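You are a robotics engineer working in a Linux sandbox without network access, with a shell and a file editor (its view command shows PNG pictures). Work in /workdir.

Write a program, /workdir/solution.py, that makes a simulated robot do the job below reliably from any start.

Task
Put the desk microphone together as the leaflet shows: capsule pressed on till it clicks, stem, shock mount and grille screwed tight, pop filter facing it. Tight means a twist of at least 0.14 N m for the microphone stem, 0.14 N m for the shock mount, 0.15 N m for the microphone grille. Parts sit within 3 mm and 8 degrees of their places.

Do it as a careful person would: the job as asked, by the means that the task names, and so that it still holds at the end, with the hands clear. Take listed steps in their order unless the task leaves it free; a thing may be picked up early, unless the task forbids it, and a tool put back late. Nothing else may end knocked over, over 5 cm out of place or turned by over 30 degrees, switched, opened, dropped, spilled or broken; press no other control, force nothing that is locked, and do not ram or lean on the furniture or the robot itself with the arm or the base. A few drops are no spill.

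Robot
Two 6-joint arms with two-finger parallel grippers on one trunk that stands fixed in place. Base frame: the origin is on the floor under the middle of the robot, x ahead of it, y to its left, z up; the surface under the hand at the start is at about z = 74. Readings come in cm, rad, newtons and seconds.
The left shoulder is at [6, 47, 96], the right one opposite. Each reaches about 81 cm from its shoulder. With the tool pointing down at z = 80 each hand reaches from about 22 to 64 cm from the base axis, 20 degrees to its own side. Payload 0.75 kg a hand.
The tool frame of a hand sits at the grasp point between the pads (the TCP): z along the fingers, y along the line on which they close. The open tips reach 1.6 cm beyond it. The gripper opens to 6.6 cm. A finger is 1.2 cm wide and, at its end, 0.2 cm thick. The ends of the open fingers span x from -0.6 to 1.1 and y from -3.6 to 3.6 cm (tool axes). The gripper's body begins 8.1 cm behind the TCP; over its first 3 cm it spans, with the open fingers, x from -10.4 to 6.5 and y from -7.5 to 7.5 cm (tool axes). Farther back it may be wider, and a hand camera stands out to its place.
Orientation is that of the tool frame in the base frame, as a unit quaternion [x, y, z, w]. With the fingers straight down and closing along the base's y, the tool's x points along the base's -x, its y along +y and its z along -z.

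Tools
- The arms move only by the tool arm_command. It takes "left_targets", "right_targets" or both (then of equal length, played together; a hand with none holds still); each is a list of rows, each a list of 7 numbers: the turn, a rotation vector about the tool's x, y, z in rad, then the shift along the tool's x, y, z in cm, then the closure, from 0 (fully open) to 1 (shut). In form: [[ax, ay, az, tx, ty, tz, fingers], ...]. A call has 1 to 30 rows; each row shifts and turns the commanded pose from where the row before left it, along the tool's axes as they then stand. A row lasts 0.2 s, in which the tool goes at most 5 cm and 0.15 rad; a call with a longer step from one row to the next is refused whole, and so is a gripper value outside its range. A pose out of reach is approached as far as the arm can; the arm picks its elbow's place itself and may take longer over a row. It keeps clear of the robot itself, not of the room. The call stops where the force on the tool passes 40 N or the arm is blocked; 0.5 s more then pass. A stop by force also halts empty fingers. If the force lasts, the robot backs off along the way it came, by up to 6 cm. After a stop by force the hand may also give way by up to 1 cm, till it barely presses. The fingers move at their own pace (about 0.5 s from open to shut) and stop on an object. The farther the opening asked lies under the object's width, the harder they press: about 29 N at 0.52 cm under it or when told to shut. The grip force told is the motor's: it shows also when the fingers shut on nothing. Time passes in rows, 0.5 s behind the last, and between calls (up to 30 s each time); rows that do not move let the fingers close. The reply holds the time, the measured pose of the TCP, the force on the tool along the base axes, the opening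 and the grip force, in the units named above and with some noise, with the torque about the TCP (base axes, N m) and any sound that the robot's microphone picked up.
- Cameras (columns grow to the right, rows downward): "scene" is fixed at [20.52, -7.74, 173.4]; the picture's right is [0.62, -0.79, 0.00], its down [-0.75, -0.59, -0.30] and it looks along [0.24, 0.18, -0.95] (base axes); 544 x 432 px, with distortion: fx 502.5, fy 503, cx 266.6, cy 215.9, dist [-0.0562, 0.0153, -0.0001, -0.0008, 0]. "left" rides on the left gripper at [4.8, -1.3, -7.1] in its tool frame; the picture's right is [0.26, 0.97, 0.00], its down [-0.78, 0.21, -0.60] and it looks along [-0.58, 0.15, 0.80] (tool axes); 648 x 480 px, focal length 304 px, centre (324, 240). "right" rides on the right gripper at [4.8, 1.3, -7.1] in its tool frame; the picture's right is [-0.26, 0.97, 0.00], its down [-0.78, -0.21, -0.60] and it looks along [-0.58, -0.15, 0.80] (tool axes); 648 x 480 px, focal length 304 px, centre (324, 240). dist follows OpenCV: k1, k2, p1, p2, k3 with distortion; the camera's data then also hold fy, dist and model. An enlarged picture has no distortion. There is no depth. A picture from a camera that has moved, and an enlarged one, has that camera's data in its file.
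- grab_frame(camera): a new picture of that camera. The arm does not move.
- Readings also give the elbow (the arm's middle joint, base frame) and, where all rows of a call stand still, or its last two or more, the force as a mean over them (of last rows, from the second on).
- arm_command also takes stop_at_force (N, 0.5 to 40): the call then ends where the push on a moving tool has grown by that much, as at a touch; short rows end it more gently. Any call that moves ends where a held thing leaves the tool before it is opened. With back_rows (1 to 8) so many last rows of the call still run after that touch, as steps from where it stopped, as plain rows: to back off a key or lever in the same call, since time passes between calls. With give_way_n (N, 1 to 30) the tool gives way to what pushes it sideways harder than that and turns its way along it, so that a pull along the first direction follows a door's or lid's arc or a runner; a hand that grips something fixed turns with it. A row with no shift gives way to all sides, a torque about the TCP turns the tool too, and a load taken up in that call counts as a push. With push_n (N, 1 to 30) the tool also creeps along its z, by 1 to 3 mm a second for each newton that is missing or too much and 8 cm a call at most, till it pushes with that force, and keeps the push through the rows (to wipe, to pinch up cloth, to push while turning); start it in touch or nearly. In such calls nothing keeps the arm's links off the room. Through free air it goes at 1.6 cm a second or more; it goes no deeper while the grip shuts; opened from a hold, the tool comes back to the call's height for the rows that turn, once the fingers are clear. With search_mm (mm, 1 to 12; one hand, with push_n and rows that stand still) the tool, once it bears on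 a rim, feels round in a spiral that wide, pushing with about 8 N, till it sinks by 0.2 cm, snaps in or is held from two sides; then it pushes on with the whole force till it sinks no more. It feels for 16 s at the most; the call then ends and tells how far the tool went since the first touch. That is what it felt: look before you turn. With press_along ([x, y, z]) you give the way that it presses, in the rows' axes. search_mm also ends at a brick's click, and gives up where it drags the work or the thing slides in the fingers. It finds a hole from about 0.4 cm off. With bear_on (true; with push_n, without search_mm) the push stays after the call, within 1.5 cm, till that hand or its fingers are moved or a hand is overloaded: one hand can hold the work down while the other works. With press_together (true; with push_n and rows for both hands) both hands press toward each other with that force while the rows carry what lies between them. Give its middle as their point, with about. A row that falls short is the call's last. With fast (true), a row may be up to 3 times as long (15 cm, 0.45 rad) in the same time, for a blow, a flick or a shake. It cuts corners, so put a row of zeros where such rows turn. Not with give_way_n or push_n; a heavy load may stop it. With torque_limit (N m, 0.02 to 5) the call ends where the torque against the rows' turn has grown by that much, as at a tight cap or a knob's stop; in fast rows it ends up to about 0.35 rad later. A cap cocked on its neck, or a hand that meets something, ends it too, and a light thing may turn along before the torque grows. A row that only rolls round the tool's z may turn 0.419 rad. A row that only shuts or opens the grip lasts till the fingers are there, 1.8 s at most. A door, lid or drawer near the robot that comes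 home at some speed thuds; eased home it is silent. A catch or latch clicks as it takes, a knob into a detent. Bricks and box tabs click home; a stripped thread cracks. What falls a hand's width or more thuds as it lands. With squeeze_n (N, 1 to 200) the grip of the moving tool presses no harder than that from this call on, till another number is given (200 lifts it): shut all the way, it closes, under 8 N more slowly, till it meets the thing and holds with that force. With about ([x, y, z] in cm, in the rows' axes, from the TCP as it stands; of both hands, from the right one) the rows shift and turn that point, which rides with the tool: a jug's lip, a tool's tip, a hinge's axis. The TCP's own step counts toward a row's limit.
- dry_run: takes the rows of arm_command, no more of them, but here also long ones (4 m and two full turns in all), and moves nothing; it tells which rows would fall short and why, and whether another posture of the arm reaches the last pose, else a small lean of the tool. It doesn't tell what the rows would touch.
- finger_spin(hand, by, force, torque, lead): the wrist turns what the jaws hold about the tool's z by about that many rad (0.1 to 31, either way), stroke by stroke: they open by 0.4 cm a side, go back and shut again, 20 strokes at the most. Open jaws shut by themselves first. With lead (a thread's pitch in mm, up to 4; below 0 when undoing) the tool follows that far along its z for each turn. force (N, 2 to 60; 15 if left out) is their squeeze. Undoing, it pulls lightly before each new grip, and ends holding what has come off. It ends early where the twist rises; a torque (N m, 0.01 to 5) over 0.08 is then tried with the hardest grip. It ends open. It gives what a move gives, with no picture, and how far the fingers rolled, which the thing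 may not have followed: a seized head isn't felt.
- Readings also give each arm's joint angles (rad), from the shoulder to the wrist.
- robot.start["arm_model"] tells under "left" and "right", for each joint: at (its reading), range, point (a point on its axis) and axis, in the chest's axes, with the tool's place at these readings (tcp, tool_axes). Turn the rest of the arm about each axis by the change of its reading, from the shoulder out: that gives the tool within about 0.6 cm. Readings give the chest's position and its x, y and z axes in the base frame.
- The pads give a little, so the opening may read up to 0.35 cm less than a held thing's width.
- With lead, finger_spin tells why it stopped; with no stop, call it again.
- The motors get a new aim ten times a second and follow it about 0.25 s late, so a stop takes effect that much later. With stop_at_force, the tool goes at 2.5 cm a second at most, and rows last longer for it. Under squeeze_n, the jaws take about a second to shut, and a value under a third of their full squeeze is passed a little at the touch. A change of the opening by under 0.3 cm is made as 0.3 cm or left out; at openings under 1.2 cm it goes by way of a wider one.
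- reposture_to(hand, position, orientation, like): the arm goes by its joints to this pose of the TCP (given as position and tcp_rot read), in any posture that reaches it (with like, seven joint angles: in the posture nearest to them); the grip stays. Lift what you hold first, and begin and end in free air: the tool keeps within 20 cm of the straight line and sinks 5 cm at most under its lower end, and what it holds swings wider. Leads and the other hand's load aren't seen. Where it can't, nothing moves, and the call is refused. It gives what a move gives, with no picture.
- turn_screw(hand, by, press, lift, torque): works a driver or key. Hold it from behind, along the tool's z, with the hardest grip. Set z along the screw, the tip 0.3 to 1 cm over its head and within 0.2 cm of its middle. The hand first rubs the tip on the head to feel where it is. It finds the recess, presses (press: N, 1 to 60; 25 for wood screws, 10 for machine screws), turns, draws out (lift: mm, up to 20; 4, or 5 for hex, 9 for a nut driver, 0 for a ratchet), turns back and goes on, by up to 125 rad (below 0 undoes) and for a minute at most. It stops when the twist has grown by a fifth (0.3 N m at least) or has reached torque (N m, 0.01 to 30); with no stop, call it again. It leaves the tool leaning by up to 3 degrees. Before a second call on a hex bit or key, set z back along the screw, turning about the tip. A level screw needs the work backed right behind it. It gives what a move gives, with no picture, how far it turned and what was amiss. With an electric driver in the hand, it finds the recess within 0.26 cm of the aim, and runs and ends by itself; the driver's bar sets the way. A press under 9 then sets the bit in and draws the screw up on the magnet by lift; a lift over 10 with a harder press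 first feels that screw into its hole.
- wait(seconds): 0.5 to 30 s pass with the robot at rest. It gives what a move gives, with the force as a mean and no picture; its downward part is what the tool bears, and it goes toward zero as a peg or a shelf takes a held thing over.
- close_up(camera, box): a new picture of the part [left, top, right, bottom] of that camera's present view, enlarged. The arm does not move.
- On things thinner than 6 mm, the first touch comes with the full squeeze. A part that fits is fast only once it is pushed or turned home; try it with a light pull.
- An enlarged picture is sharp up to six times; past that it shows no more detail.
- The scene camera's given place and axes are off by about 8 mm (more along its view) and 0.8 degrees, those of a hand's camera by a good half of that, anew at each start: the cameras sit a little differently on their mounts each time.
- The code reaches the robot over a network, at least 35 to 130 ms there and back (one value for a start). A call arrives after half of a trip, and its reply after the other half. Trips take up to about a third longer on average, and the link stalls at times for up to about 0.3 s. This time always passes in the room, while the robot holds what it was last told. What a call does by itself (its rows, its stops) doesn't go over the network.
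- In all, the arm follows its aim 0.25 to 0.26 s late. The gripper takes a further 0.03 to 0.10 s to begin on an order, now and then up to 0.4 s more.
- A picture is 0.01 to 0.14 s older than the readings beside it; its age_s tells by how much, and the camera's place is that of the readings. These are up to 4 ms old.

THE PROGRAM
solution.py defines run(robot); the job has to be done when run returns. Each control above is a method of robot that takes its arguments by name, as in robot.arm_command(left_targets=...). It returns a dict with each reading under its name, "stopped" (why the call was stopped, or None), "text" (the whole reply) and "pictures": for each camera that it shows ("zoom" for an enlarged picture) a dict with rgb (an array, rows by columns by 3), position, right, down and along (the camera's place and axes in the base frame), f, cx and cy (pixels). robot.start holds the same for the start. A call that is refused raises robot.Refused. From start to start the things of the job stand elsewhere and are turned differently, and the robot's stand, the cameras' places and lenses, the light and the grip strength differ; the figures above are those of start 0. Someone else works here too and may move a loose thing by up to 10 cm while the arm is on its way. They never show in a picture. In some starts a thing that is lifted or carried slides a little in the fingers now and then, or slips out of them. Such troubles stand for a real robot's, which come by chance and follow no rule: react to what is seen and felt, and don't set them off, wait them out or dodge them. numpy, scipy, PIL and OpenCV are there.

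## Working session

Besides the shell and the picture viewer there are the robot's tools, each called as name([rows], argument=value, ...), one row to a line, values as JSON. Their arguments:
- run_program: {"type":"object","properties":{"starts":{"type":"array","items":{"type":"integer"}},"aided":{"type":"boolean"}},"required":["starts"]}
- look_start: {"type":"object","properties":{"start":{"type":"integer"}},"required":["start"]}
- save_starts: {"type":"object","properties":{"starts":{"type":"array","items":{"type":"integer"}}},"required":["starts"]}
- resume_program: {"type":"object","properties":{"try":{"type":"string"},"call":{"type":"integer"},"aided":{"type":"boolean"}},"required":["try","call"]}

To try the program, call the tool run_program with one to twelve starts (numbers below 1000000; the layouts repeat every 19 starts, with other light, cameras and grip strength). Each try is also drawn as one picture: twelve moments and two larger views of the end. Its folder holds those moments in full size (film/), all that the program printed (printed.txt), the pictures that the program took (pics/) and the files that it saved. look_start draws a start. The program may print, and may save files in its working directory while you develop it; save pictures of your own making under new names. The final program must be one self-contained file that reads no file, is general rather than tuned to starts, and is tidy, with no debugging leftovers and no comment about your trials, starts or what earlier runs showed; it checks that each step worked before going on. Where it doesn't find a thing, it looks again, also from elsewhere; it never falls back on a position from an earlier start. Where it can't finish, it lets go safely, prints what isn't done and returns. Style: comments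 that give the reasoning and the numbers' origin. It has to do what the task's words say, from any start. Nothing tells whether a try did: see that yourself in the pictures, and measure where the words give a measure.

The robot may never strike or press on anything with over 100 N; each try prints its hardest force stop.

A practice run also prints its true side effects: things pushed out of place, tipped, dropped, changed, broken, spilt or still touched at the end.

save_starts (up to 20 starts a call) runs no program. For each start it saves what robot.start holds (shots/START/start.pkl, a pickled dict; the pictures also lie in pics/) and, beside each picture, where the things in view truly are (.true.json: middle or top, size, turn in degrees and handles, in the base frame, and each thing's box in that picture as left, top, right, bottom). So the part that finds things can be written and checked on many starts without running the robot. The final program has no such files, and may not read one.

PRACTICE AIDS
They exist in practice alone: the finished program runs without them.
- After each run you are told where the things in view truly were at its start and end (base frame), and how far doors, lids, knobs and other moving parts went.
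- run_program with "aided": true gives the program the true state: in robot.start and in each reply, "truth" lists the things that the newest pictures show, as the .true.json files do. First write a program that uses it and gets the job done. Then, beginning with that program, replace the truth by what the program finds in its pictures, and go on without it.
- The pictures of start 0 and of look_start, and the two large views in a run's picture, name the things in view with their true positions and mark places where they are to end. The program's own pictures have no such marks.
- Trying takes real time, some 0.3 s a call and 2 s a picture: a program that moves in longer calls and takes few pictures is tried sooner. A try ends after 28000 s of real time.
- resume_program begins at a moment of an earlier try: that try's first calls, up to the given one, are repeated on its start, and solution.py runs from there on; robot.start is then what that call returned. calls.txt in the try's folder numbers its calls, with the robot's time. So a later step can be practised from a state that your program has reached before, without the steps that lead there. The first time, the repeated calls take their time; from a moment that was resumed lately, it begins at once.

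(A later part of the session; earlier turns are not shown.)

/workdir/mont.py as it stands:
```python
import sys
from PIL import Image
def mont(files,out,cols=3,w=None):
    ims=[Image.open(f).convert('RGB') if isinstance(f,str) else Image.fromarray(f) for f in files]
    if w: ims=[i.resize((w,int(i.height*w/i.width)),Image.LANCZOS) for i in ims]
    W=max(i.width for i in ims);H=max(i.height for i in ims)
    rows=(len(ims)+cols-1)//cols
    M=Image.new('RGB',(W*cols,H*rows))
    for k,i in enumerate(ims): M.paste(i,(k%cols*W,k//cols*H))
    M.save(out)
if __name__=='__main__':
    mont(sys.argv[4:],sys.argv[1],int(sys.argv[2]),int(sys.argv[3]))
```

```bash
cd /workdir && grep -n -i -E "truth|open\(|pickle|savez|imwrite|inject|start [0-9]|trial|debug|TODO" solution.py | head -30; head -70 solution.py
```

```text
1676:            todo = [name for name in loose
1680:            name, avoid = min((name for name in todo if name in movable), key=costs.get, default=None), ()
1681:            for stuck in todo:
1691:            elif urgent and urgent[0] in todo:
"""Put the desk microphone together, in the leaflet's order.

The scene camera finds the parts. Each arm then calibrates itself on pictures of the base, because its
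readings are off by degrees and the joints take a part from about 0.15 cm only. The base is slid to where
the right hand can stand upright over it. Each part is then fetched, measured in the fingers, felt onto
its seat, screwed or pressed home, and looked at again.

Units: cm, rad, N. A pose is a 4 x 4 matrix in the base frame.
"""
import collections
import contextlib
import copy
import itertools
import math

import cv2
import numpy as np
from scipy.ndimage import binary_erosion, distance_transform_edt
from scipy.optimize import least_squares
from scipy.spatial import ConvexHull, KDTree
from scipy.spatial.transform import Rotation

TABLE = 74.0
X, Y, UP = np.eye(3)
DEG = np.pi / 180


class Trouble(Exception):
    """A step did not go as planned; the caller looks again and retries."""


class Askew(Trouble):
    """A part sits badly on its seat; it is known where it is, and can be taken anew."""


# ---------------------------------------------------------------- poses

def shift(vector):
    T = np.eye(4)
    T[:3, 3] = vector
    return T


def turn(vector):
    T = np.eye(4)
    T[:3, :3] = cv2.Rodrigues(np.asarray(vector, float))[0]
    return T


def inverse(T):
    return np.linalg.inv(T)


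def apply(T, points):
    return np.asarray(points, float) @ T[:3, :3].T + T[:3, 3]


def placed(T, position):
    """The orientation of T at another position."""
    return shift(position - T[:3, 3]) @ T


def difference(A, B):
    """Turn (about A's origin) and shift that take pose A to pose B, in base axes."""
    return np.r_[Rotation.from_matrix(B[:3, :3] @ A[:3, :3].T).as_rotvec(), B[:3, 3] - A[:3, 3]]


def nudged(T, change):
    """The reverse of difference."""
    return placed(turn(change[:3]) @ T, T[:3, 3] + change[3:])
```

run_program(starts=[85,86,87,88,89,90])

```text
start 85: the program ran to its end; ended at 1597 s after 1100 calls; force stops 0; side effects: none; picture: runs/080_start85/film.png
truly, at the start (base frame, cm): microphone base middle [56.7, 0.5, 75.6], turned 91.0 degrees; microphone body middle [41.5, -16.4, 78.6], turned -20.0 degrees; foam windshield middle [41.2, 7.2, 76.8], turned 149.0 degrees; pop filter post middle [51.3, -18.2, 81.0], turned -51.0 degrees; pop filter middle [56.7, -24.8, 80.2], turned -51.0 degrees; microphone stem middle [43.0, -1.2, 75.2], turned -86.0 degrees; shock mount middle [50.2, 11.1, 76.2], turned 6.0 degrees; microphone capsule middle [57.1, 10.7, 74.9], turned 41.0 degrees; microphone grille middle [37.8, -26.4, 76.2], turned -125.0 degrees; red sign letter middle [42.5, 26.0, 77.6], turned -98.0 degrees; peg board middle [54.5, -22.1, 75.2], turned -51.0 degrees; pink sign letter middle [43.0, 35.5, 77.6], turned -75.0 degrees; green sign letter middle [63.5, 30.0, 77.6], turned 105.0 degrees
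truly, at the end (base frame, cm): microphone base middle [40.3, -9.0, 75.6], turned 97.0 degrees; microphone body middle [38.6, -9.3, 86.1], turned -7.0 degrees; foam windshield middle [38.5, -9.3, 92.4], turned 161.0 degrees; pop filter post middle [45.2, -8.5, 81.1], turned 96.0 degrees; pop filter middle [45.2, -8.5, 90.5], turned 96.0 degrees; shock mount middle [38.6, -9.2, 82.1], turned 5.0 degrees; microphone grille middle [38.6, -9.3, 91.6], turned -110.0 degrees; purple sign letter middle [42.5, 45.0, 77.6], turned -102.0 degrees; orange sign letter middle [43.0, 54.5, 77.6], turned 80.0 degrees; pink sign letter middle [43.0, 35.5, 77.6], turned -75.0 degrees; red sign letter middle [42.5, 26.0, 77.6], turned -98.0 degrees; sign rail middle [53.0, 45.0, 75.5], turned -90.0 degrees; grey sign letter middle [63.0, 40.0, 77.6], turned -85.0 degrees; yellow sign letter middle [63.5, 50.0, 77.6], turned -78.0 degrees
Looking again: the capsule is not where it was expected.

start 86: the program ran to its end; ended at 1729 s after 1146 calls; force stops 0; side effects: none; picture: runs/080_start86/film.png
truly, at the start (base frame, cm): microphone base middle [52.1, 10.1, 75.6], turned -90.0 degrees; microphone body middle [37.2, 28.1, 78.6], turned -22.0 degrees; foam windshield middle [47.3, -10.2, 76.8], turned 128.0 degrees; pop filter post middle [57.2, -6.4, 81.0], turned -80.0 degrees; pop filter middle [58.7, -14.7, 80.2], turned -80.0 degrees; microphone stem middle [47.3, 26.3, 75.2], turned -63.0 degrees; shock mount middle [37.4, 19.3, 76.2], turned 102.0 degrees; microphone capsule middle [40.9, 9.3, 74.9], turned 27.0 degrees; microphone grille middle [40.2, 3.5, 76.2], turned 155.0 degrees; peg board middle [58.1, -11.3, 75.2], turned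 -80.0 degrees; red sign letter middle [42.5, 36.0, 77.6], turned -98.0 degrees; pink sign letter middle [43.0, 45.5, 77.6], turned -75.0 degrees
truly, at the end (base frame, cm): microphone base middle [37.1, -6.3, 75.6], turned -143.0 degrees; microphone body middle [38.0, -7.6, 86.1], turned -151.0 degrees; foam windshield middle [38.0, -7.6, 92.4], turned 162.0 degrees; pop filter post middle [34.1, -2.4, 81.1], turned -143.0 degrees; pop filter middle [34.1, -2.4, 90.5], turned -143.0 degrees; shock mount middle [38.1, -7.6, 82.1], turned -16.0 degrees; microphone grille middle [38.0, -7.6, 91.6], turned 108.0 degrees; pink sign letter middle [43.0, 45.5, 77.6], turned -75.0 degrees; purple sign letter middle [42.5, 55.0, 77.6], turned -102.0 degrees; red sign letter middle [42.5, 36.0, 77.6], turned -98.0 degrees; wooden grip middle [48.0, -56.0, 77.7], turned -90.0 degrees; orange sign letter middle [43.0, 64.5, 77.6], turned 80.0 degrees; sign rail middle [53.0, 55.0, 75.5], turned -90.0 degrees; blue sign letter middle [42.5, 74.0, 77.6], turned -80.0 degrees; grey sign letter middle [63.0, 50.0, 77.6], turned -85.0 degrees

start 87: the program ran to its end; ended at 1681 s after 1109 calls; force stops 0; side effects: none; picture: runs/080_start87/film.png
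truly, at the start (base frame, cm): microphone base middle [54.7, -9.8, 75.6], turned 91.0 degrees; microphone body middle [46.2, 2.0, 78.6], turned 11.0 degrees; foam windshield middle [34.0, -18.2, 76.8], turned -131.0 degrees; pop filter post middle [60.1, -23.4, 81.0], turned -75.0 degrees; pop filter middle [62.3, -31.6, 80.2], turned -75.0 degrees; microphone stem middle [52.6, 8.5, 75.2], turned -49.0 degrees; shock mount middle [40.6, 10.6, 76.2], turned -43.0 degrees; microphone capsule middle [38.6, 3.3, 74.9], turned -41.0 degrees; microphone grille middle [39.0, -10.2, 76.2], turned 8.0 degrees; red sign letter middle [42.5, 21.0, 77.6], turned -98.0 degrees; pink sign letter middle [43.0, 30.5, 77.6], turned -75.0 degrees; peg board middle [61.4, -28.2, 75.2], turned -75.0 degrees; green sign letter middle [63.5, 25.0, 77.6], turned 105.0 degrees; purple sign letter middle [42.5, 40.0, 77.6], turned -102.0 degrees
truly, at the end (base frame, cm): microphone base middle [43.1, -19.3, 75.6], turned 109.0 degrees; microphone body middle [41.5, -19.8, 86.1], turned -1.0 degrees; foam windshield middle [41.5, -19.8, 92.4], turned -95.0 degrees; pop filter post middle [47.8, -17.7, 81.1], turned 109.0 degrees; pop filter middle [47.8, -17.7, 90.5], turned -72.0 degrees; shock mount middle [41.5, -19.8, 82.1], turned -114.0 degrees; microphone grille middle [41.5, -19.8, 91.6], turned -64.0 degrees; orange sign letter middle [43.0, 49.5, 77.6], turned 80.0 degrees; purple sign letter middle [42.5, 40.0, 77.6], turned -102.0 degrees; blue sign letter middle [42.5, 59.0, 77.6], turned -80.0 degrees; pink sign letter middle [43.0, 30.5, 77.6], turned -75.0 degrees; wooden grip middle [48.0, -71.0, 77.7], turned -90.0 degrees; sign rail middle [53.0, 40.0, 75.5],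 turned -90.0 degrees; red sign letter middle [42.5, 21.0, 77.6], turned -98.0 degrees; yellow sign letter middle [63.5, 45.0, 77.6], turned -78.0 degrees; teal sign letter middle [63.0, 55.0, 77.6], turned -105.0 degrees
Looking again: the grille is not where it was expected.

start 88: the program ran to its end; ended at 1751 s after 1180 calls; force stops 0; side effects: none; picture: runs/080_start88/film.png
truly, at the start (base frame, cm): microphone base middle [52.4, -1.7, 75.6], turned -13.0 degrees; microphone body middle [54.3, 17.0, 78.6], turned 165.0 degrees; foam windshield middle [36.6, -7.3, 76.8], turned 99.0 degrees; pop filter post middle [56.2, -19.1, 81.0], turned -56.0 degrees; pop filter middle [60.9, -26.2, 80.2], turned -56.0 degrees; microphone stem middle [39.8, 6.1, 75.2], turned -153.0 degrees; shock mount middle [33.0, 15.3, 76.2], turned 11.0 degrees; microphone capsule middle [55.7, 9.5, 74.9], turned 122.0 degrees; microphone grille middle [47.5, -21.4, 76.2], turned 141.0 degrees; red sign letter middle [42.5, 26.0, 77.6], turned -98.0 degrees; peg board middle [59.0, -23.3, 75.2], turned -56.0 degrees
truly, at the end (base frame, cm): microphone base middle [41.1, -11.1, 75.6], turned -12.0 degrees; microphone body middle [41.4, -9.5, 86.1], turned 53.0 degrees; foam windshield middle [41.4, -9.4, 92.4], turned 83.0 degrees; pop filter post middle [40.1, -16.0, 81.1], turned -12.0 degrees; pop filter middle [40.1, -16.0, 90.5], turned -12.0 degrees; microphone stem middle [41.4, -9.5, 78.5], turned 150.0 degrees; shock mount middle [41.4, -9.5, 82.1], turned -98.0 degrees; microphone grille middle [41.4, -9.5, 91.6], turned 148.0 degrees; purple sign letter middle [42.5, 45.0, 77.6], turned -102.0 degrees; orange sign letter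 middle [43.0, 54.5, 77.6], turned 80.0 degrees; pink sign letter middle [43.0, 35.5, 77.6], turned -75.0 degrees; blue sign letter middle [42.5, 64.0, 77.6], turned -80.0 degrees; red sign letter middle [42.5, 26.0, 77.6], turned -98.0 degrees; sign rail middle [53.0, 45.0, 75.5], turned -90.0 degrees; grey sign letter middle [63.0, 40.0, 77.6], turned -85.0 degrees; yellow sign letter middle [63.5, 50.0, 77.6], turned -78.0 degrees
Looking again: the grille is not where it was expected.
Looking again: the left hand was stopped on its way.

start 89: the program ran to its end; ended at 1683 s after 1161 calls; force stops 0; side effects: none; picture: runs/080_start89/film.png
truly, at the start (base frame, cm): microphone base middle [59.6, 8.0, 75.6], turned -156.0 degrees; microphone body middle [45.6, 23.5, 78.6], turned -24.0 degrees; foam windshield middle [44.1, -12.1, 76.8], turned 78.0 degrees; pop filter post middle [60.5, -12.6, 81.0], turned -84.0 degrees; pop filter middle [61.4, -21.1, 80.2], turned -84.0 degrees; microphone stem middle [57.4, 20.8, 75.2], turned -91.0 degrees; shock mount middle [30.5, 4.9, 76.2], turned 18.0 degrees; microphone capsule middle [41.4, 3.4, 74.9], turned 114.0 degrees; microphone grille middle [39.3, 10.9, 76.2], turned -112.0 degrees; red sign letter middle [42.5, 31.0, 77.6], turned -98.0 degrees; pink sign letter middle [43.0, 40.5, 77.6], turned -75.0 degrees; green sign letter middle [63.5, 35.0, 77.6], turned 105.0 degrees
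truly, at the end (base frame, cm): microphone base middle [41.1, -14.0, 75.6], turned 154.0 degrees; microphone body middle [40.4, -15.4, 86.1], turned -164.0 degrees; foam windshield middle [40.3, -15.4, 92.4], turned 71.0 degrees; pop filter post middle [43.2, -9.5, 81.1], turned 154.0 degrees; pop filter middle [43.2, -9.5, 90.5], turned 154.0 degrees; microphone stem middle [40.3, -15.4, 78.5], turned -52.0 degrees; shock mount middle [40.3, -15.4, 82.1], turned -13.0 degrees; microphone grille middle [40.4, -15.4, 91.6], turned -128.0 degrees; pink sign letter middle [43.0, 40.5, 77.6], turned -75.0 degrees; purple sign letter middle [42.5, 50.0, 77.6], turned -102.0 degrees; orange sign letter middle [43.0, 59.5, 77.6], turned 80.0 degrees; red sign letter middle [42.5, 31.0, 77.6], turned -98.0 degrees; wooden grip middle [48.0, -61.0, 77.7], turned -90.0 degrees; blue sign letter middle [42.5, 69.0, 77.6], turned -80.0 degrees; sign rail middle [53.0, 50.0, 75.5], turned -90.0 degrees; grey sign letter middle [63.0, 45.0, 77.6], turned -85.0 degrees
Looking again: the base has slipped out of the fingers, or met something.

start 90: the program ran to its end; ended at 1930 s after 1386 calls; force stops 0; side effects: none; picture: runs/080_start90/film.png
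truly, at the start (base frame, cm): microphone base middle [58.5, 5.2, 75.6], turned 93.0 degrees; microphone body middle [34.2, 19.5, 78.6], turned 167.0 degrees; foam windshield middle [30.6, 3.4, 76.8], turned -75.0 degrees; pop filter post middle [52.2, -14.6, 81.0], turned -85.0 degrees; pop filter middle [53.0, -23.0, 80.2], turned -85.0 degrees; microphone stem middle [52.9, -5.2, 75.2], turned -24.0 degrees; shock mount middle [42.3, 0.8, 76.2], turned -94.0 degrees; microphone capsule middle [61.2, -4.8, 74.9], turned -174.0 degrees; microphone grille middle [58.4, 23.9, 76.2], turned -113.0 degrees; red sign letter middle [42.5, 31.0, 77.6], turned -98.0 degrees; pink sign letter middle [43.0, 40.5, 77.6], turned -75.0 degrees; green sign letter middle [63.5, 35.0, 77.6], turned 105.0 degrees; purple sign letter middle [42.5, 50.0, 77.6], turned -102.0 degrees; peg board middle [52.7, -19.6, 75.2], turned -85.0 degrees; sign rail middle [53.0, 50.0, 75.5], turned -90.0 degrees; grey sign letter middle [63.0, 45.0, 77.6], turned -85.0 degrees
truly, at the end (base frame, cm): microphone base middle [35.3, -6.1, 75.6], turned 94.0 degrees; microphone body middle [33.6, -6.1, 86.1], turned -167.0 degrees; foam windshield middle [33.6, -6.2, 92.4], turned -101.0 degrees; pop filter post middle [40.3, -5.7, 81.1], turned 4.0 degrees; pop filter middle [40.2, -5.7, 90.5], turned -86.0 degrees; microphone stem middle [33.7, -6.2, 78.5], turned -78.0 degrees; shock mount middle [33.7, -6.2, 82.1], turned -110.0 degrees; wooden grip middle [48.0, -61.0, 77.7], turned -90.0 degrees; pink sign letter middle [43.0, 40.5, 77.6], turned -75.0 degrees; sign rail middle [53.0, 50.0, 75.5], turned -90.0 degrees; red sign letter middle [42.5, 31.0, 77.6], turned -98.0 degrees
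```

View /workdir/runs/080_start88/film.png

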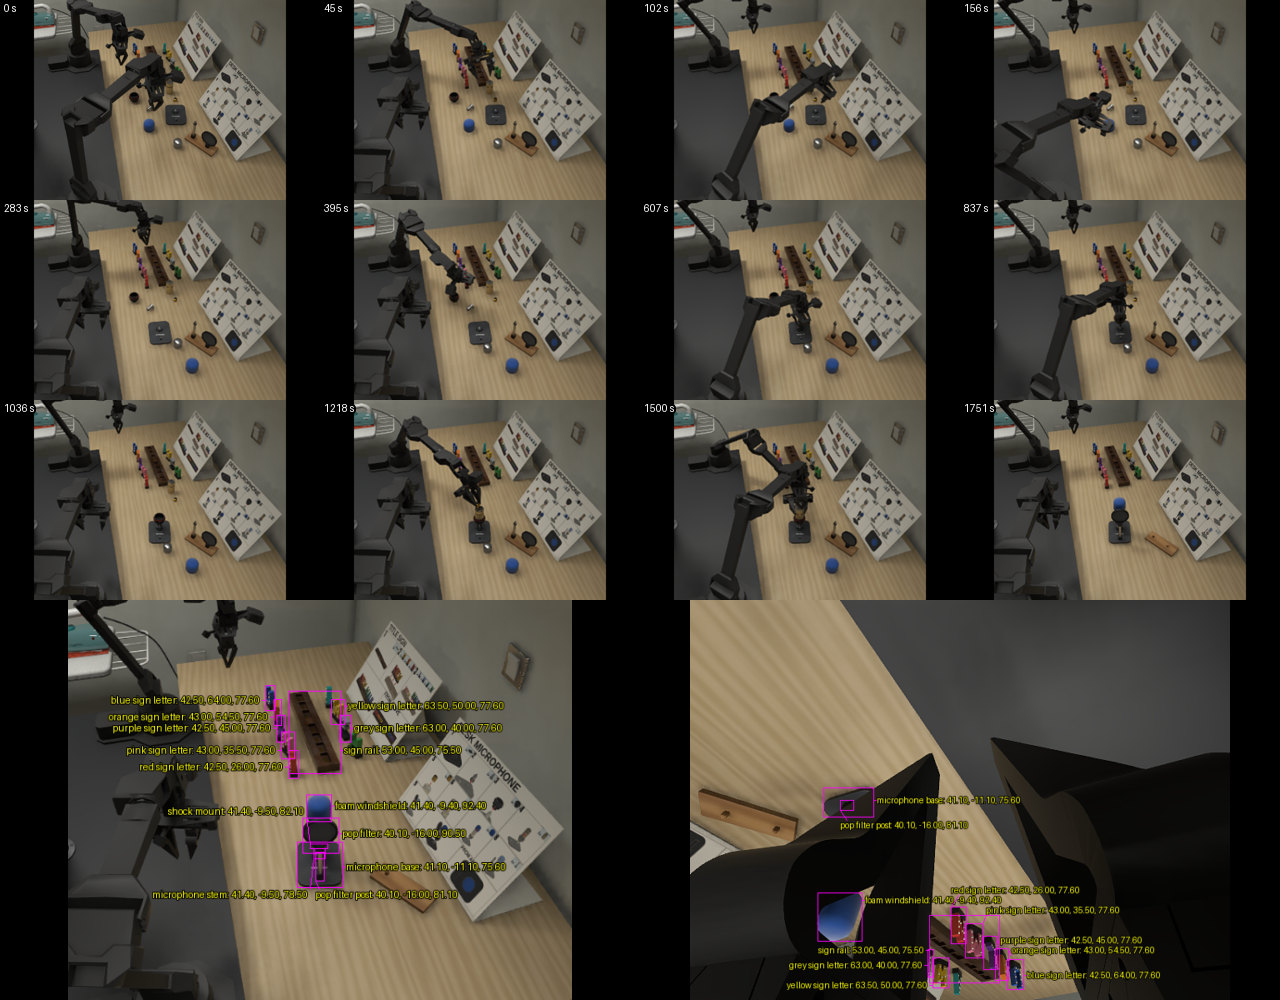

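View /workdir/runs/080_start90/film.png

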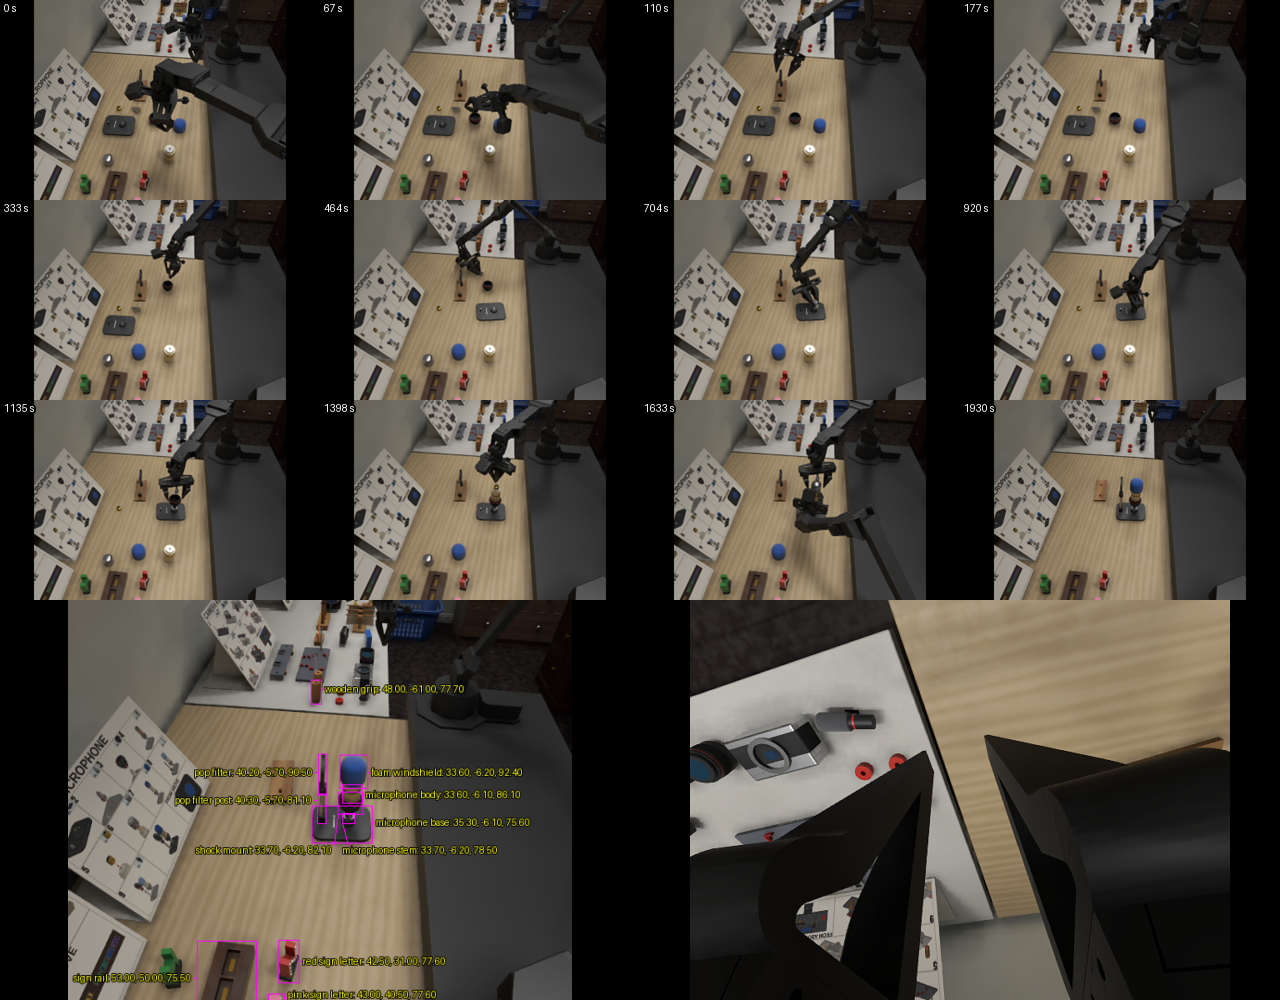

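```bash
cd /workdir && ls runs/080_start88 && for s in 85 86 87 88 89 90; do echo == $s; cat runs/080_start$s/printed.txt; done; head -5 runs/080_start88/calls.txt | cut -c1-300
```

```text
calls.txt
film
film.png
pics
printed.txt
solution.py
== 85
Looking again: the capsule is not where it was expected.
== 86
== 87
Looking again: the grille is not where it was expected.
== 88
Looking again: the grille is not where it was expected.
Looking again: the left hand was stopped on its way.
== 89
Looking again: the base has slipped out of the fingers, or met something.
== 90
1 6.2 s arm_command
2 10.6 s arm_command
3 10.8 s close_up
4 10.9 s close_up
5 11.0 s close_up
```

run_program(starts=[91,92,93,94,95,96])

```text
start 91: the program ran to its end; ended at 1565 s after 1026 calls; force stops 0; side effects: none; picture: runs/081_start91/film.png
truly, at the start (base frame, cm): microphone base middle [53.8, -2.3, 75.6], turned 59.0 degrees; microphone body middle [56.9, 13.2, 78.6], turned 46.0 degrees; foam windshield middle [44.7, -23.3, 76.8], turned -133.0 degrees; pop filter post middle [59.8, -18.3, 81.0], turned -90.0 degrees; pop filter middle [59.8, -26.8, 80.2], turned -90.0 degrees; microphone stem middle [36.8, 0.6, 75.2], turned 140.0 degrees; shock mount middle [43.3, 15.4, 76.2], turned 105.0 degrees; microphone capsule middle [40.1, 7.6, 74.9], turned -5.0 degrees; microphone grille middle [40.3, -9.4, 76.2], turned 116.0 degrees; red sign letter middle [42.5, 26.0, 77.6], turned -98.0 degrees; pink sign letter middle [43.0, 35.5, 77.6], turned -75.0 degrees; peg board middle [59.8, -23.3, 75.2], turned -90.0 degrees
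truly, at the end (base frame, cm): microphone base middle [40.8, -7.6, 75.6], turned 82.0 degrees; microphone body middle [39.1, -7.4, 86.1], turned 19.0 degrees; foam windshield middle [39.1, -7.4, 92.4], turned -121.0 degrees; pop filter middle [45.7, -8.2, 90.5], turned -98.0 degrees; shock mount middle [39.2, -7.3, 82.1], turned 14.0 degrees; microphone grille middle [39.1, -7.4, 91.6], turned 119.0 degrees; purple sign letter middle [42.5, 45.0, 77.6], turned -102.0 degrees; orange sign letter middle [43.0, 54.5, 77.6], turned 80.0 degrees; pink sign letter middle [43.0, 35.5, 77.6], turned -75.0 degrees; red sign letter middle [42.5, 26.0, 77.6], turned -98.0 degrees; wooden grip middle [48.0, -66.0, 77.7], turned -90.0 degrees; sign rail middle [53.0, 45.0, 75.5], turned -90.0 degrees; grey sign letter middle [63.0, 40.0, 77.6], turned -85.0 degrees

start 92: the program ran to its end; ended at 1658 s after 1122 calls; force stops 0; side effects: none; picture: runs/081_start92/film.png
truly, at the start (base frame, cm): microphone base middle [56.7, -6.1, 75.6], turned -89.0 degrees; microphone body middle [53.8, 4.4, 78.6], turned 175.0 degrees; foam windshield middle [42.1, -14.7, 76.8], turned 96.0 degrees; pop filter post middle [55.3, -24.3, 81.0], turned -84.0 degrees; pop filter middle [56.2, -32.7, 80.2], turned -84.0 degrees; microphone stem middle [61.6, 11.4, 75.2], turned 9.0 degrees; shock mount middle [30.6, 4.3, 76.2], turned -175.0 degrees; microphone capsule middle [63.7, -15.1, 74.9], turned 162.0 degrees; microphone grille middle [45.1, -31.8, 76.2], turned 22.0 degrees; red sign letter middle [42.5, 21.0, 77.6], turned -98.0 degrees; peg board middle [55.8, -29.2, 75.2], turned -84.0 degrees; pink sign letter middle [43.0, 30.5, 77.6],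 turned -75.0 degrees
truly, at the end (base frame, cm): microphone base middle [43.5, -13.6, 75.6], turned -105.0 degrees; microphone body middle [45.1, -14.0, 86.1], turned 129.0 degrees; foam windshield middle [45.1, -14.0, 92.4], turned 86.0 degrees; pop filter post middle [38.7, -12.3, 81.1], turned 165.0 degrees; pop filter middle [38.7, -12.3, 90.5], turned -105.0 degrees; microphone stem middle [45.1, -14.0, 78.5], turned -64.0 degrees; shock mount middle [45.1, -14.0, 82.1], turned 137.0 degrees; microphone grille middle [45.1, -14.0, 91.6], turned 55.0 degrees; orange sign letter middle [43.0, 49.5, 77.6], turned 80.0 degrees; purple sign letter middle [42.5, 40.0, 77.6], turned -102.0 degrees; blue sign letter middle [42.5, 59.0, 77.6], turned -80.0 degrees; pink sign letter middle [43.0, 30.5, 77.6], turned -75.0 degrees; sign rail middle [53.0, 40.0, 75.5], turned -90.0 degrees; red sign letter middle [42.5, 21.0, 77.6], turned -98.0 degrees; wooden grip middle [48.0, -71.0, 77.7], turned -90.0 degrees; peg board middle [55.9, -29.3, 75.2], turned -84.0 degrees
Looking again: the stem is not where it was expected.

start 93: the program ran to its end; ended at 1760 s after 1162 calls; force stops 0; side effects: none; picture: runs/081_start93/film.png
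truly, at the start (base frame, cm): microphone base middle [49.2, 0.1, 75.6], turned 84.0 degrees; microphone body middle [61.3, 12.8, 78.6], turned 47.0 degrees; foam windshield middle [36.4, -21.1, 76.8], turned 99.0 degrees; pop filter post middle [58.5, -12.6, 81.0], turned -89.0 degrees; pop filter middle [58.6, -21.1, 80.2], turned -89.0 degrees; microphone stem middle [35.5, 4.4, 75.2], turned -38.0 degrees; shock mount middle [46.8, 13.0, 76.2], turned 70.0 degrees; microphone capsule middle [31.3, -5.2, 74.9], turned 13.0 degrees; microphone grille middle [41.3, -12.7, 76.2], turned -53.0 degrees; red sign letter middle [42.5, 31.0, 77.6], turned -98.0 degrees; peg board middle [58.5, -17.6, 75.2], turned -89.0 degrees; pink sign letter middle [43.0, 40.5, 77.6], turned -75.0 degrees
truly, at the end (base frame, cm): microphone base middle [40.2, -8.1, 75.6], turned 108.0 degrees; microphone body middle [38.7, -8.6, 86.1], turned 14.0 degrees; foam windshield middle [38.7, -8.6, 92.4], turned 125.0 degrees; pop filter post middle [45.0, -6.6, 81.1], turned 17.0 degrees; pop filter middle [45.0, -6.6, 90.5], turned -74.0 degrees; shock mount middle [38.7, -8.6, 82.1], turned -5.0 degrees; microphone grille middle [38.7, -8.6, 91.6], turned -55.0 degrees; pink sign letter middle [43.0, 40.5, 77.6], turned -75.0 degrees; purple sign letter middle [42.5, 50.0, 77.6], turned -102.0 degrees; orange sign letter middle [43.0, 59.5, 77.6], turned 80.0 degrees; red sign letter middle [42.5, 31.0, 77.6], turned -98.0 degrees; wooden grip middle [48.0, -61.0, 77.7], turned -90.0 degrees; sign rail middle [53.0, 50.0, 75.5], turned -90.0 degrees; grey sign letter middle [63.0, 45.0, 77.6], turned -85.0 degrees
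Looking again: the capsule is not where it was expected.

start 94: the program ran to its end; ended at 1801 s after 1160 calls; force stops 0; side effects: none; picture: runs/081_start94/film.png
truly, at the start (base frame, cm): microphone base middle [50.5, -6.5, 75.6], turned -94.0 degrees; microphone body middle [51.1, 5.8, 78.6], turned 170.0 degrees; foam windshield middle [47.0, -22.6, 76.8], turned 16.0 degrees; pop filter post middle [58.9, -22.3, 81.0], turned -103.0 degrees; pop filter middle [57.0, -30.6, 80.2], turned -103.0 degrees; microphone stem middle [61.7, 8.2, 75.2], turned -108.0 degrees; shock mount middle [31.4, -11.3, 76.2], turned -106.0 degrees; microphone capsule middle [48.7, -31.5, 74.9], turned 95.0 degrees; microphone grille middle [33.1, 7.5, 76.2], turned -48.0 degrees; red sign letter middle [42.5, 21.0, 77.6], turned -98.0 degrees; pink sign letter middle [43.0, 30.5, 77.6], turned -75.0 degrees; peg board middle [57.8, -27.2, 75.2], turned -103.0 degrees; green sign letter middle [63.5, 25.0, 77.6], turned 105.0 degrees
truly, at the end (base frame, cm): microphone base middle [38.5, -9.2, 75.6], turned -114.0 degrees; microphone body middle [40.0, -9.9, 86.1], turned 157.0 degrees; foam windshield middle [40.0, -9.9, 92.4], turned 5.0 degrees; pop filter post middle [34.0, -7.2, 81.1], turned -115.0 degrees; pop filter middle [34.0, -7.2, 90.5], turned -115.0 degrees; shock mount middle [40.0, -9.9, 82.1], turned -127.0 degrees; microphone grille middle [40.0, -9.9, 91.6], turned -54.0 degrees; orange sign letter middle [43.0, 49.5, 77.6], turned 80.0 degrees; purple sign letter middle [42.5, 40.0, 77.6], turned -102.0 degrees; pink sign letter middle [43.0, 30.5, 77.6], turned -75.0 degrees; sign rail middle [53.0, 40.0, 75.5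], turned -90.0 degrees; red sign letter middle [42.5, 21.0, 77.6], turned -98.0 degrees; wooden grip middle [48.0, -71.0, 77.7], turned -90.0 degrees; yellow sign letter middle [63.5, 45.0, 77.6], turned -78.0 degrees
Looking again: the capsule is not where it was expected.

start 95: the program ran to its end; ended at 1737 s after 1123 calls; force stops 0; side effects: none; picture: runs/081_start95/film.png
truly, at the start (base frame, cm): microphone base middle [60.4, 10.2, 75.6], turned -82.0 degrees; microphone body middle [46.9, 16.9, 78.6], turned 103.0 degrees; foam windshield middle [41.1, -3.4, 76.8], turned -8.0 degrees; pop filter post middle [50.5, -8.5, 81.0], turned -59.0 degrees; pop filter middle [54.9, -15.7, 80.2], turned -59.0 degrees; microphone stem middle [42.7, 6.9, 75.2], turned -72.0 degrees; shock mount middle [29.6, 16.3, 76.2], turned -41.0 degrees; microphone capsule middle [48.3, 22.2, 74.9], turned 168.0 degrees; microphone grille middle [59.7, 28.1, 76.2], turned -130.0 degrees; red sign letter middle [42.5, 36.0, 77.6], turned -98.0 degrees; peg board middle [53.1, -12.7, 75.2], turned -59.0 degrees; pink sign letter middle [43.0, 45.5, 77.6], turned -75.0 degrees; purple sign letter middle [42.5, 55.0, 77.6], turned -102.0 degrees; green sign letter middle [63.5, 40.0, 77.6], turned 105.0 degrees
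truly, at the end (base frame, cm): microphone base middle [34.9, -2.2, 75.6], turned -82.0 degrees; microphone body middle [36.5, -1.9, 86.1], turned 90.0 degrees; foam windshield middle [36.5, -2.0, 92.4], turned -8.0 degrees; pop filter post middle [30.0, -2.8, 81.1], turned -82.0 degrees; pop filter middle [30.0, -2.8, 90.5], turned 98.0 degrees; shock mount middle [36.6, -2.0, 82.1], turned -37.0 degrees; microphone grille middle [36.5, -1.9, 91.6], turned 145.0 degrees; pink sign letter middle [43.0, 45.5, 77.6], turned -75.0 degrees; red sign letter middle [42.5, 36.0, 77.6], turned -98.0 degrees; purple sign letter middle [42.5, 55.0, 77.6], turned -102.0 degrees; wooden grip middle [48.0, -56.0, 77.7], turned -90.0 degrees; orange sign letter middle [43.0, 64.5, 77.6], turned 80.0 degrees; sign rail middle [53.0, 55.0, 75.5], turned -90.0 degrees; blue sign letter middle [42.5, 74.0, 77.6], turned -80.0 degrees; grey sign letter middle [63.0, 50.0, 77.6], turned -85.0 degrees

start 96: the program ran to its end; ended at 1621 s after 1039 calls; force stops 0; side effects: none; picture: runs/081_start96/film.png
truly, at the start (base frame, cm): microphone base middle [43.3, -3.0, 75.6], turned 86.0 degrees; microphone body middle [62.6, -7.8, 78.6], turned 104.0 degrees; foam windshield middle [41.4, -15.4, 76.8], turned -94.0 degrees; pop filter post middle [52.8, -16.1, 81.0], turned -76.0 degrees; pop filter middle [54.8, -24.4, 80.2], turned -76.0 degrees; microphone stem middle [48.9, 17.6, 75.2], turned 83.0 degrees; shock mount middle [67.9, 20.7, 76.2], turned -75.0 degrees; microphone capsule middle [54.7, -4.5, 74.9], turned -64.0 degrees; microphone grille middle [41.7, 11.9, 76.2], turned -143.0 degrees; peg board middle [54.0, -21.0, 75.2],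 turned -76.0 degrees; red sign letter middle [47.5, 26.0, 77.6], turned -98.0 degrees; pink sign letter middle [48.0, 35.5, 77.6], turned -75.0 degrees
truly, at the end (base frame, cm): microphone base middle [38.0, -12.7, 75.6], turned 128.0 degrees; microphone body middle [36.6, -13.7, 86.1], turned -127.0 degrees; foam windshield middle [36.7, -13.7, 92.4], turned -48.0 degrees; pop filter post middle [41.9, -9.6, 81.1], turned 129.0 degrees; pop filter middle [41.9, -9.6, 90.5], turned -52.0 degrees; shock mount middle [36.7, -13.7, 82.1], turned -148.0 degrees; microphone grille middle [36.6, -13.7, 91.6], turned -152.0 degrees; purple sign letter middle [47.5, 45.0, 77.6], turned -102.0 degrees; orange sign letter middle [48.0, 54.5, 77.6], turned 80.0 degrees; pink sign letter middle [48.0, 35.5, 77.6], turned -75.0 degrees; blue sign letter middle [47.5, 64.0, 77.6], turned -80.0 degrees; red sign letter middle [47.5, 26.0, 77.6], turned -98.0 degrees; sign rail middle [58.0, 45.0, 75.5], turned -90.0 degrees; wooden grip middle [53.0, -66.0, 77.7], turned -90.0 degrees
```

```bash
cd /workdir && cp solution.py tmp/solution_final_081.py && cmp solution.py runs/081_start96/solution.py && cmp solution.py runs/080_start85/solution.py && echo identical; ls runs/081_start91/film | head -20; ls runs/080_start88/pics | wc -l; ls runs/080_start88/pics | tail -8; grep -n -v -E "arm_command$|close_up$|grab_frame$" runs/080_start88/calls.txt | awk '{print $4}' | sort | uniq -c; grep -n "was stopped on its way\|slipped out of the fingers, or met\|is not where it was expected" solution.py
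```

```text
identical
00_0s.png
01_48s.png
02_92s.png
03_170s.png
04_271s.png
05_380s.png
06_522s.png
07_727s.png
08_945s.png
09_1167s.png
10_1367s.png
11_1565s.png
344
963_left.json
963_left.png
974_right.json
974_right.png
978_right.json
978_right.png
994_right.json
994_right.png
1002:        raise Trouble(f"the {arm.side} hand was stopped on its way")
1552:            self.refute(name, f"the {name} is not where it was expected")
1711:                    raise Trouble("the base has slipped out of the fingers, or met something")
```

```bash
cd /workdir && python3 mont.py tmp/ends_final.png 4 400 $(for d in runs/080_start8[5-9] runs/080_start90 runs/081_start9[1-6]; do ls $d/film/11_*; done) && sed -n 975,1010p solution.py && sed -n 1535,1560p solution.py && sed -n 1695,1730p solution.py
```

```text
        short = norm((arm.chain.tool(goal) - arm.pose)[:2, 3]) < 5
        for height, inward in [(0, 0)] * int(short) + options:
            vias = []
            for q in (start, goal):
                T = arm.chain.tool(q)
                T[2, 3] = max(T[2, 3], TABLE + height)
                via = arm.chain.angles(arm.chain.within(T, 0.5 + inward))
                vias.append(via if via[4] > 0.25 and abs(via - q)[3:].max() < 0.8 else np.r_[via[:3], q[3:]])
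            path = arm.arc([start, *vias, goal] if height else [start, goal])
            room = np.array([arm.clearance(q, arm.gap, points) for q in [start] + path])
            rows = np.arange(len(room))
            wanted = np.minimum(2.5, np.minimum(room[0] + 0.25 * rows, room[-1] + 0.25 * rows[::-1]) - 0.3)
            routes.append(((room - wanted).min(), path))
            if routes[-1][0] >= 0:
                break
        margin, path = max(routes, key=lambda route: route[0])
        if margin < -1.8:
            raise Trouble(f"no free way for the {arm.side} hand")
        return path

    def travel(self, arm, goal):
        """Go to these joint angles, round whatever is known."""
        for _ in range(3):
            if abs(arm.q - goal).max() < 0.01 or not arm.follow(self.route(arm, goal)):
                return
            if arm.load and arm.read("finger_gap") < 0.3:
                break
        raise Trouble(f"the {arm.side} hand was stopped on its way")

    def use(self, arm):
        """Get the other arm out of the way."""
        for other in self.arms:
            if other is not arm and abs(other.q - self.homes[other]).max() > 0.1:
                self.travel(other, self.homes[other])

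    def view(self, arm, target, aside=0, lean=30, roll=0, distance=32):
        return best[1:]


# ---------------------------------------------------------------- handling parts

class Handler(Planner):
    """Takes parts, sets them down and slides the base, each time guided by the hand's own camera."""

    touched = None  # the part that a hand has last gone for

    def find(self, arm, name, guess, doubt, turned=0.1):
        """The pose of a loose part that should be about doubt (cm) and turned (rad) from the guess."""
        tilting = 0.02 if name in RACKED else 0.01
        yawing = 0.001 if name in ROUND and abs(guess[2, 2]) > 0.5 else turned
        fit = best_fit([self.look(arm).behind(self.pieces([name]))], SHAPES[name], guess,
                       [tilting, tilting, yawing, doubt, doubt, 0.25], shift(middle(name, guess)))
        if fit.quality < 0.42:
            self.refute(name, f"the {name} is not where it was expected")
        self.poses[name] = fit.pose
        return fit.pose

    def sight(self, picture, swing=0):
        """Find all that is fast as one shape; it may have turned about the stud by up to swing (degrees).

        The stud is equally far from three of the base's sides, so a quarter turn off fits half of the outline.
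        """
                return
        raise Trouble("the parts can't be laid out within reach")

    def slide(self):
        """Slide the base to the site by its stud, or by what is screwed on it: it is heavier than a hand may lift."""
        handle = self.fast[:3][-1]
        for _ in range(6):
            if norm((self.site - self.poses["base"])[:2, 3]) < 1.5:
                self.spot = apply(self.poses["base"], STUD)
                return
            way, step = self.leg(handle)
            arm = way.arm
            self.grip(handle, way)
            start, aim = arm.pose, step
            for _ in range(4):  # against the base's friction the hand trails by up to 3 cm, so it aims beyond
                if arm.follow(arm.line(shift(aim) @ start, 0.8), touching=True):
                    raise Trouble("the base has slipped out of the fingers, or met something")
                gone = (arm.pose - start)[:3, 3] * [1, 1, 0]
                if norm(step - gone) < 0.6:
                    break
                aim = aim + step - gone
            self.poses |= {name: shift(gone) @ self.poses[name] for name in self.built}
            self.let_go(arm, opening(way.grasp.width), 7)
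            self.sight(self.look(arm), 90)  # it swings round behind the stud
        raise Trouble("the base doesn't come to its place")


# ---------------------------------------------------------------- joining parts

def rolls(angle, step):
    """Rows that roll the tool by that angle, in steps of at most that size."""
    count = int(abs(angle) / step) + 1
    return [np.r_[0, 0, angle / count, 0, 0, 0]] * count


class Fitter(Handler):
```

View /workdir/tmp/ends_final.png

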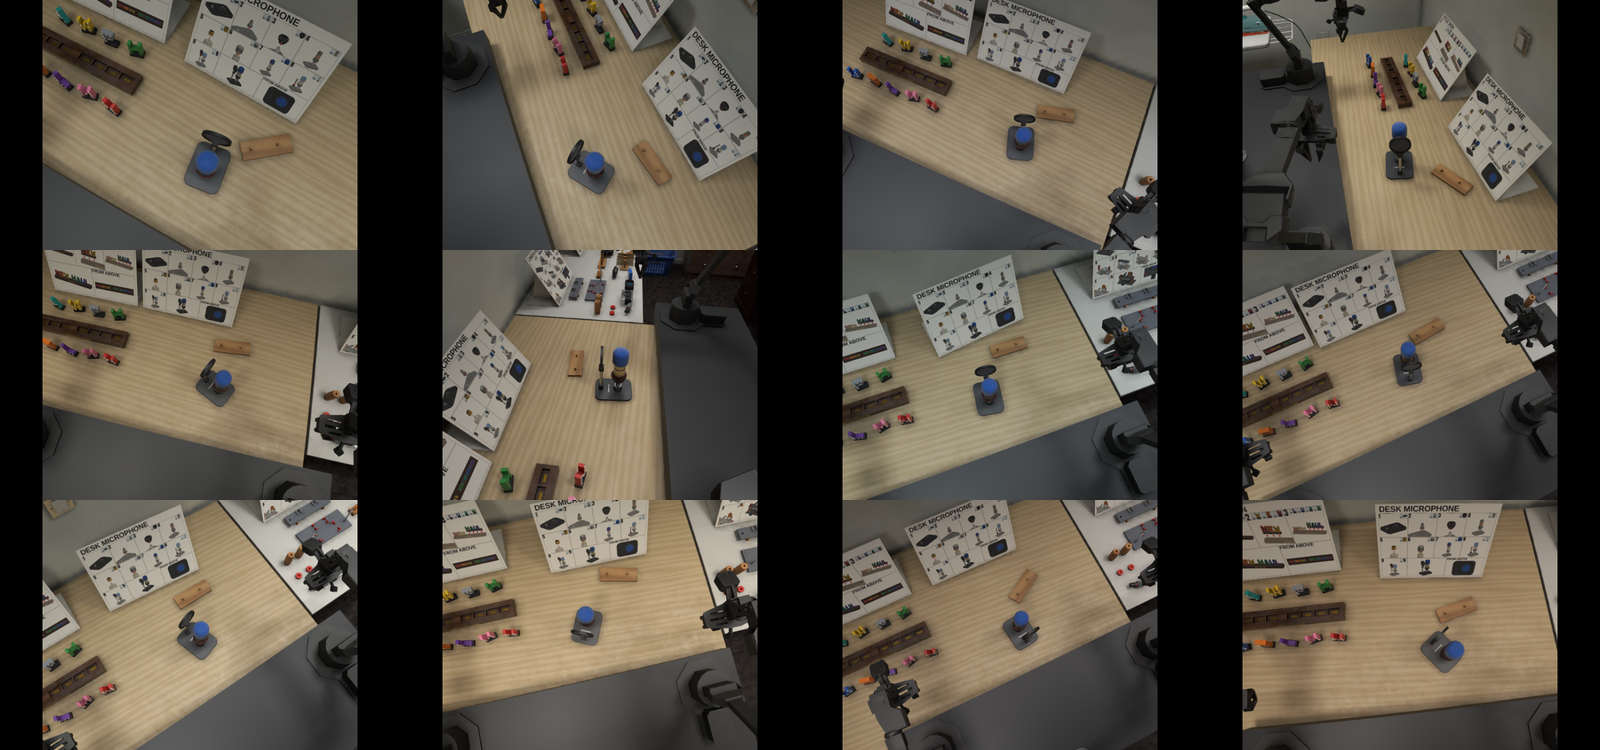

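```bash
cd /workdir && for s in 080_start88 080_start89; do echo == $s; ls runs/$s/pics | grep scene.png | sed 's/_scene.png//' | sort -n | tr '\n' ' '; echo; awk '{print $4}' runs/$s/calls.txt | sort | uniq -c; done; cat runs/080_start88/pics/$(ls runs/080_start88/pics | grep scene.json | head -1)
```

```text
== 080_start88
000 
   1011 arm_command
     24 close_up
    145 grab_frame
== 080_start89
000 
   1001 arm_command
     24 close_up
    136 grab_frame
{"position": [19.72, -92.34, 174.84], "right": [0.9667, -0.2558, 0.0], "down": [-0.1752, -0.662, -0.7288], "along": [0.1865, 0.7045, -0.6847], "f": 556.9, "cx": 266.6, "cy": 215.9, "fy": 557.5, "dist": [-0.0562, 0.0153, -0.0001, -0.0008, 0], "model": "radial", "age_s": 0.111}
```

```bash
cd /workdir && for s in 080_start88 080_start89; do echo == $s; for f in $(ls runs/$s/pics | grep png | sort -n); do n=${f%%_*}; n=$((10#$n)); t=$(sed -n "${n}p" runs/$s/calls.txt 2>/dev/null | awk '{print int($2)}'); echo -n "${f%.png}@$t "; done; echo; done
```

```text
== 080_start88
000_left@ 000_right@ 000_scene@ 004_zoom@10 005_zoom@11 006_zoom@11 007_zoom@11 008_zoom@11 009_zoom@23 014_left@32 016_left@34 019_left@38 021_left@41 024_left@52 026_left@57 029_left@67 033_left@78 038_left@89 041_left@97 048_right@109 050_right@112 053_right@119 055_right@126 058_right@126 060_right@126 063_right@132 065_right@134 068_right@141 070_right@147 073_zoom@153 074_zoom@156 075_zoom@156 076_zoom@159 077_zoom@159 078_zoom@162 080_left@178 083_left@184 085_left@186 087_left@187 092_right@191 095_right@194 097_right@195 099_right@196 103_right@207 107_right@210 121_right@228 125_right@240 143_right@262 151_left@286 156_left@296 176_left@322 182_right@337 192_zoom@353 193_zoom@366 194_zoom@367 195_zoom@370 196_zoom@370 197_zoom@373 199_left@387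 202_left@396 204_left@398 206_left@399 211_right@403 213_right@405 215_right@407 217_right@408 219_right@409 221_right@419 224_right@421 226_right@422 228_right@425 231_right@429 237_left@434 241_left@437 253_left@447 261_left@454 263_left@455 327_left@510 329_left@512 369_left@585 376_right@593 380_right@597 397_right@622 416_right@650 435_right@683 453_right@700 470_right@731 499_right@765 504_left@769 508_left@773 520_left@799 525_left@805 527_left@807 556_left@854 563_right@862 568_right@875 585_right@901 604_right@930 623_right@956 641_right@988 660_right@1013 681_right@1045 687_left@1055 691_left@1069 703_left@1105 714_zoom@1126 715_zoom@1127 716_zoom@1128 717_zoom@1128 718_zoom@1129 719_zoom@1131 721_left@1132 723_left@1134 725_left@1143 727_left@1144 732_right@1148 734_right@1149 736_right@1153 738_right@1157 740_right@1159 744_left@1163 748_right@1166 752_left@1169 754_left@1171 756_left@1172 759_left@1175 763_left@1178 777_left@1196 787_left@1204 790_left@1212 820_left@1251 824_left@1260 828_left@1266 841_left@1280 846_left@1288 851_left@1295 873_left@1324 879_right@1329 901_right@1360 904_right@1366 908_right@1371 920_right@1389 924_right@1394 926_right@1397 950_right@1439 958_left@1450 963_left@1455 974_right@1477 978_right@1481 994_right@1508 1013_right@1526 1031_right@1568 1048_right@1581 1086_right@1632 1091_right@1635 1095_right@1639 1109_right@1658 1114_right@1667 1116_right@1668 1139_right@1696 1143_right@1699 1147_right@1702 1161_right@1727 1167_right@1732 1169_right@1733 1188_right@ 1192_right@ 1196_right@ 1209_right@ 1213_right@ 1215_right@ 1239_right@ 
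== 080_start89
000_left@ 000_right@ 000_scene@ 005_zoom@12 006_zoom@12 007_zoom@12 008_zoom@12 009_zoom@12 010_zoom@13 011_zoom@27 012_zoom@27 016_left@35 018_left@38 021_left@42 023_left@45 026_left@57 028_left@62 031_left@72 035_left@89 039_left@95 042_left@102 048_right@112 051_right@114 053_right@118 056_right@128 058_right@131 061_right@131 063_right@131 066_right@137 068_right@139 071_right@142 075_zoom@154 076_zoom@160 077_zoom@160 078_zoom@163 079_zoom@163 080_zoom@166 081_zoom@166 082_zoom@169 085_left@195 087_left@197 089_left@198 092_left@200 097_right@205 100_right@207 102_right@208 104_right@215 108_right@219 112_right@222 125_right@254 128_right@257 144_right@273 151_left@280 156_left@284 169_left@321 172_left@324 187_left@344 193_left@349 197_left@355 210_left@366 213_left@368 226_left@386 230_left@389 235_left@395 248_left@411 251_left@423 266_left@441 270_left@446 275_left@455 296_zoom@506 297_zoom@507 298_zoom@508 299_zoom@509 300_zoom@509 301_zoom@510 302_zoom@511 303_zoom@513 305_left@515 308_left@518 310_left@519 312_left@530 316_right@538 318_right@539 321_right@541 323_right@543 327_right@546 331_right@549 349_right@571 353_right@575 357_right@578 371_right@597 378_right@608 380_right@613 402_right@646 407_right@650 411_right@654 427_right@680 445_right@707 464_right@735 483_right@765 501_right@784 527_right@815 530_right@817 535_right@825 549_right@849 554_right@855 556_right@856 578_right@889 582_right@898 586_right@905 603_right@932 622_right@962 639_right@985 655_right@1015 674_right@1039 702_right@1068 707_left@1072 711_left@1075 723_left@1085 736_left@1113 748_left@1123 779_left@1158 786_right@1167 790_right@1172 805_right@1187 809_right@1193 811_right@1198 836_right@1229 840_right@1235 862_right@1253 865_right@1263 869_right@1274 882_right@1290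 887_right@1301 891_right@1307 918_right@1352 925_left@1363 930_left@1367 940_right@1387 945_right@1393 962_right@1421 980_right@1438 999_right@1481 1015_right@1500 1048_right@1540 1054_right@1545 1058_right@1548 1072_right@1574 1078_right@1579 1080_right@1581 1097_right@1603 1101_right@1607 1105_right@1610 1119_right@1631 1125_right@1644 1129_right@1648 1151_right@1666 1156_right@1670 1160_right@1682 1172_right@ 1182_right@ 1184_right@ 1218_right@ 
```

```bash
cd /workdir && P=runs/080_start88/pics; Q=runs/080_start89/pics; python3 mont.py tmp/t88.png 4 400 $P/176_left.png $P/182_right.png $P/193_zoom.png $P/195_zoom.png $P/681_right.png $P/687_left.png $P/691_left.png $P/703_left.png $P/714_zoom.png $P/715_zoom.png $P/716_zoom.png $P/717_zoom.png $P/718_zoom.png $P/719_zoom.png $P/721_left.png $P/759_left.png && python3 mont.py tmp/t89.png 4 400 $Q/248_left.png $Q/251_left.png $Q/266_left.png $Q/270_left.png $Q/275_left.png $Q/296_zoom.png $Q/297_zoom.png $Q/299_zoom.png $Q/300_zoom.png $Q/305_left.png $Q/327_right.png $Q/349_right.png
```

```text
(no output)
```

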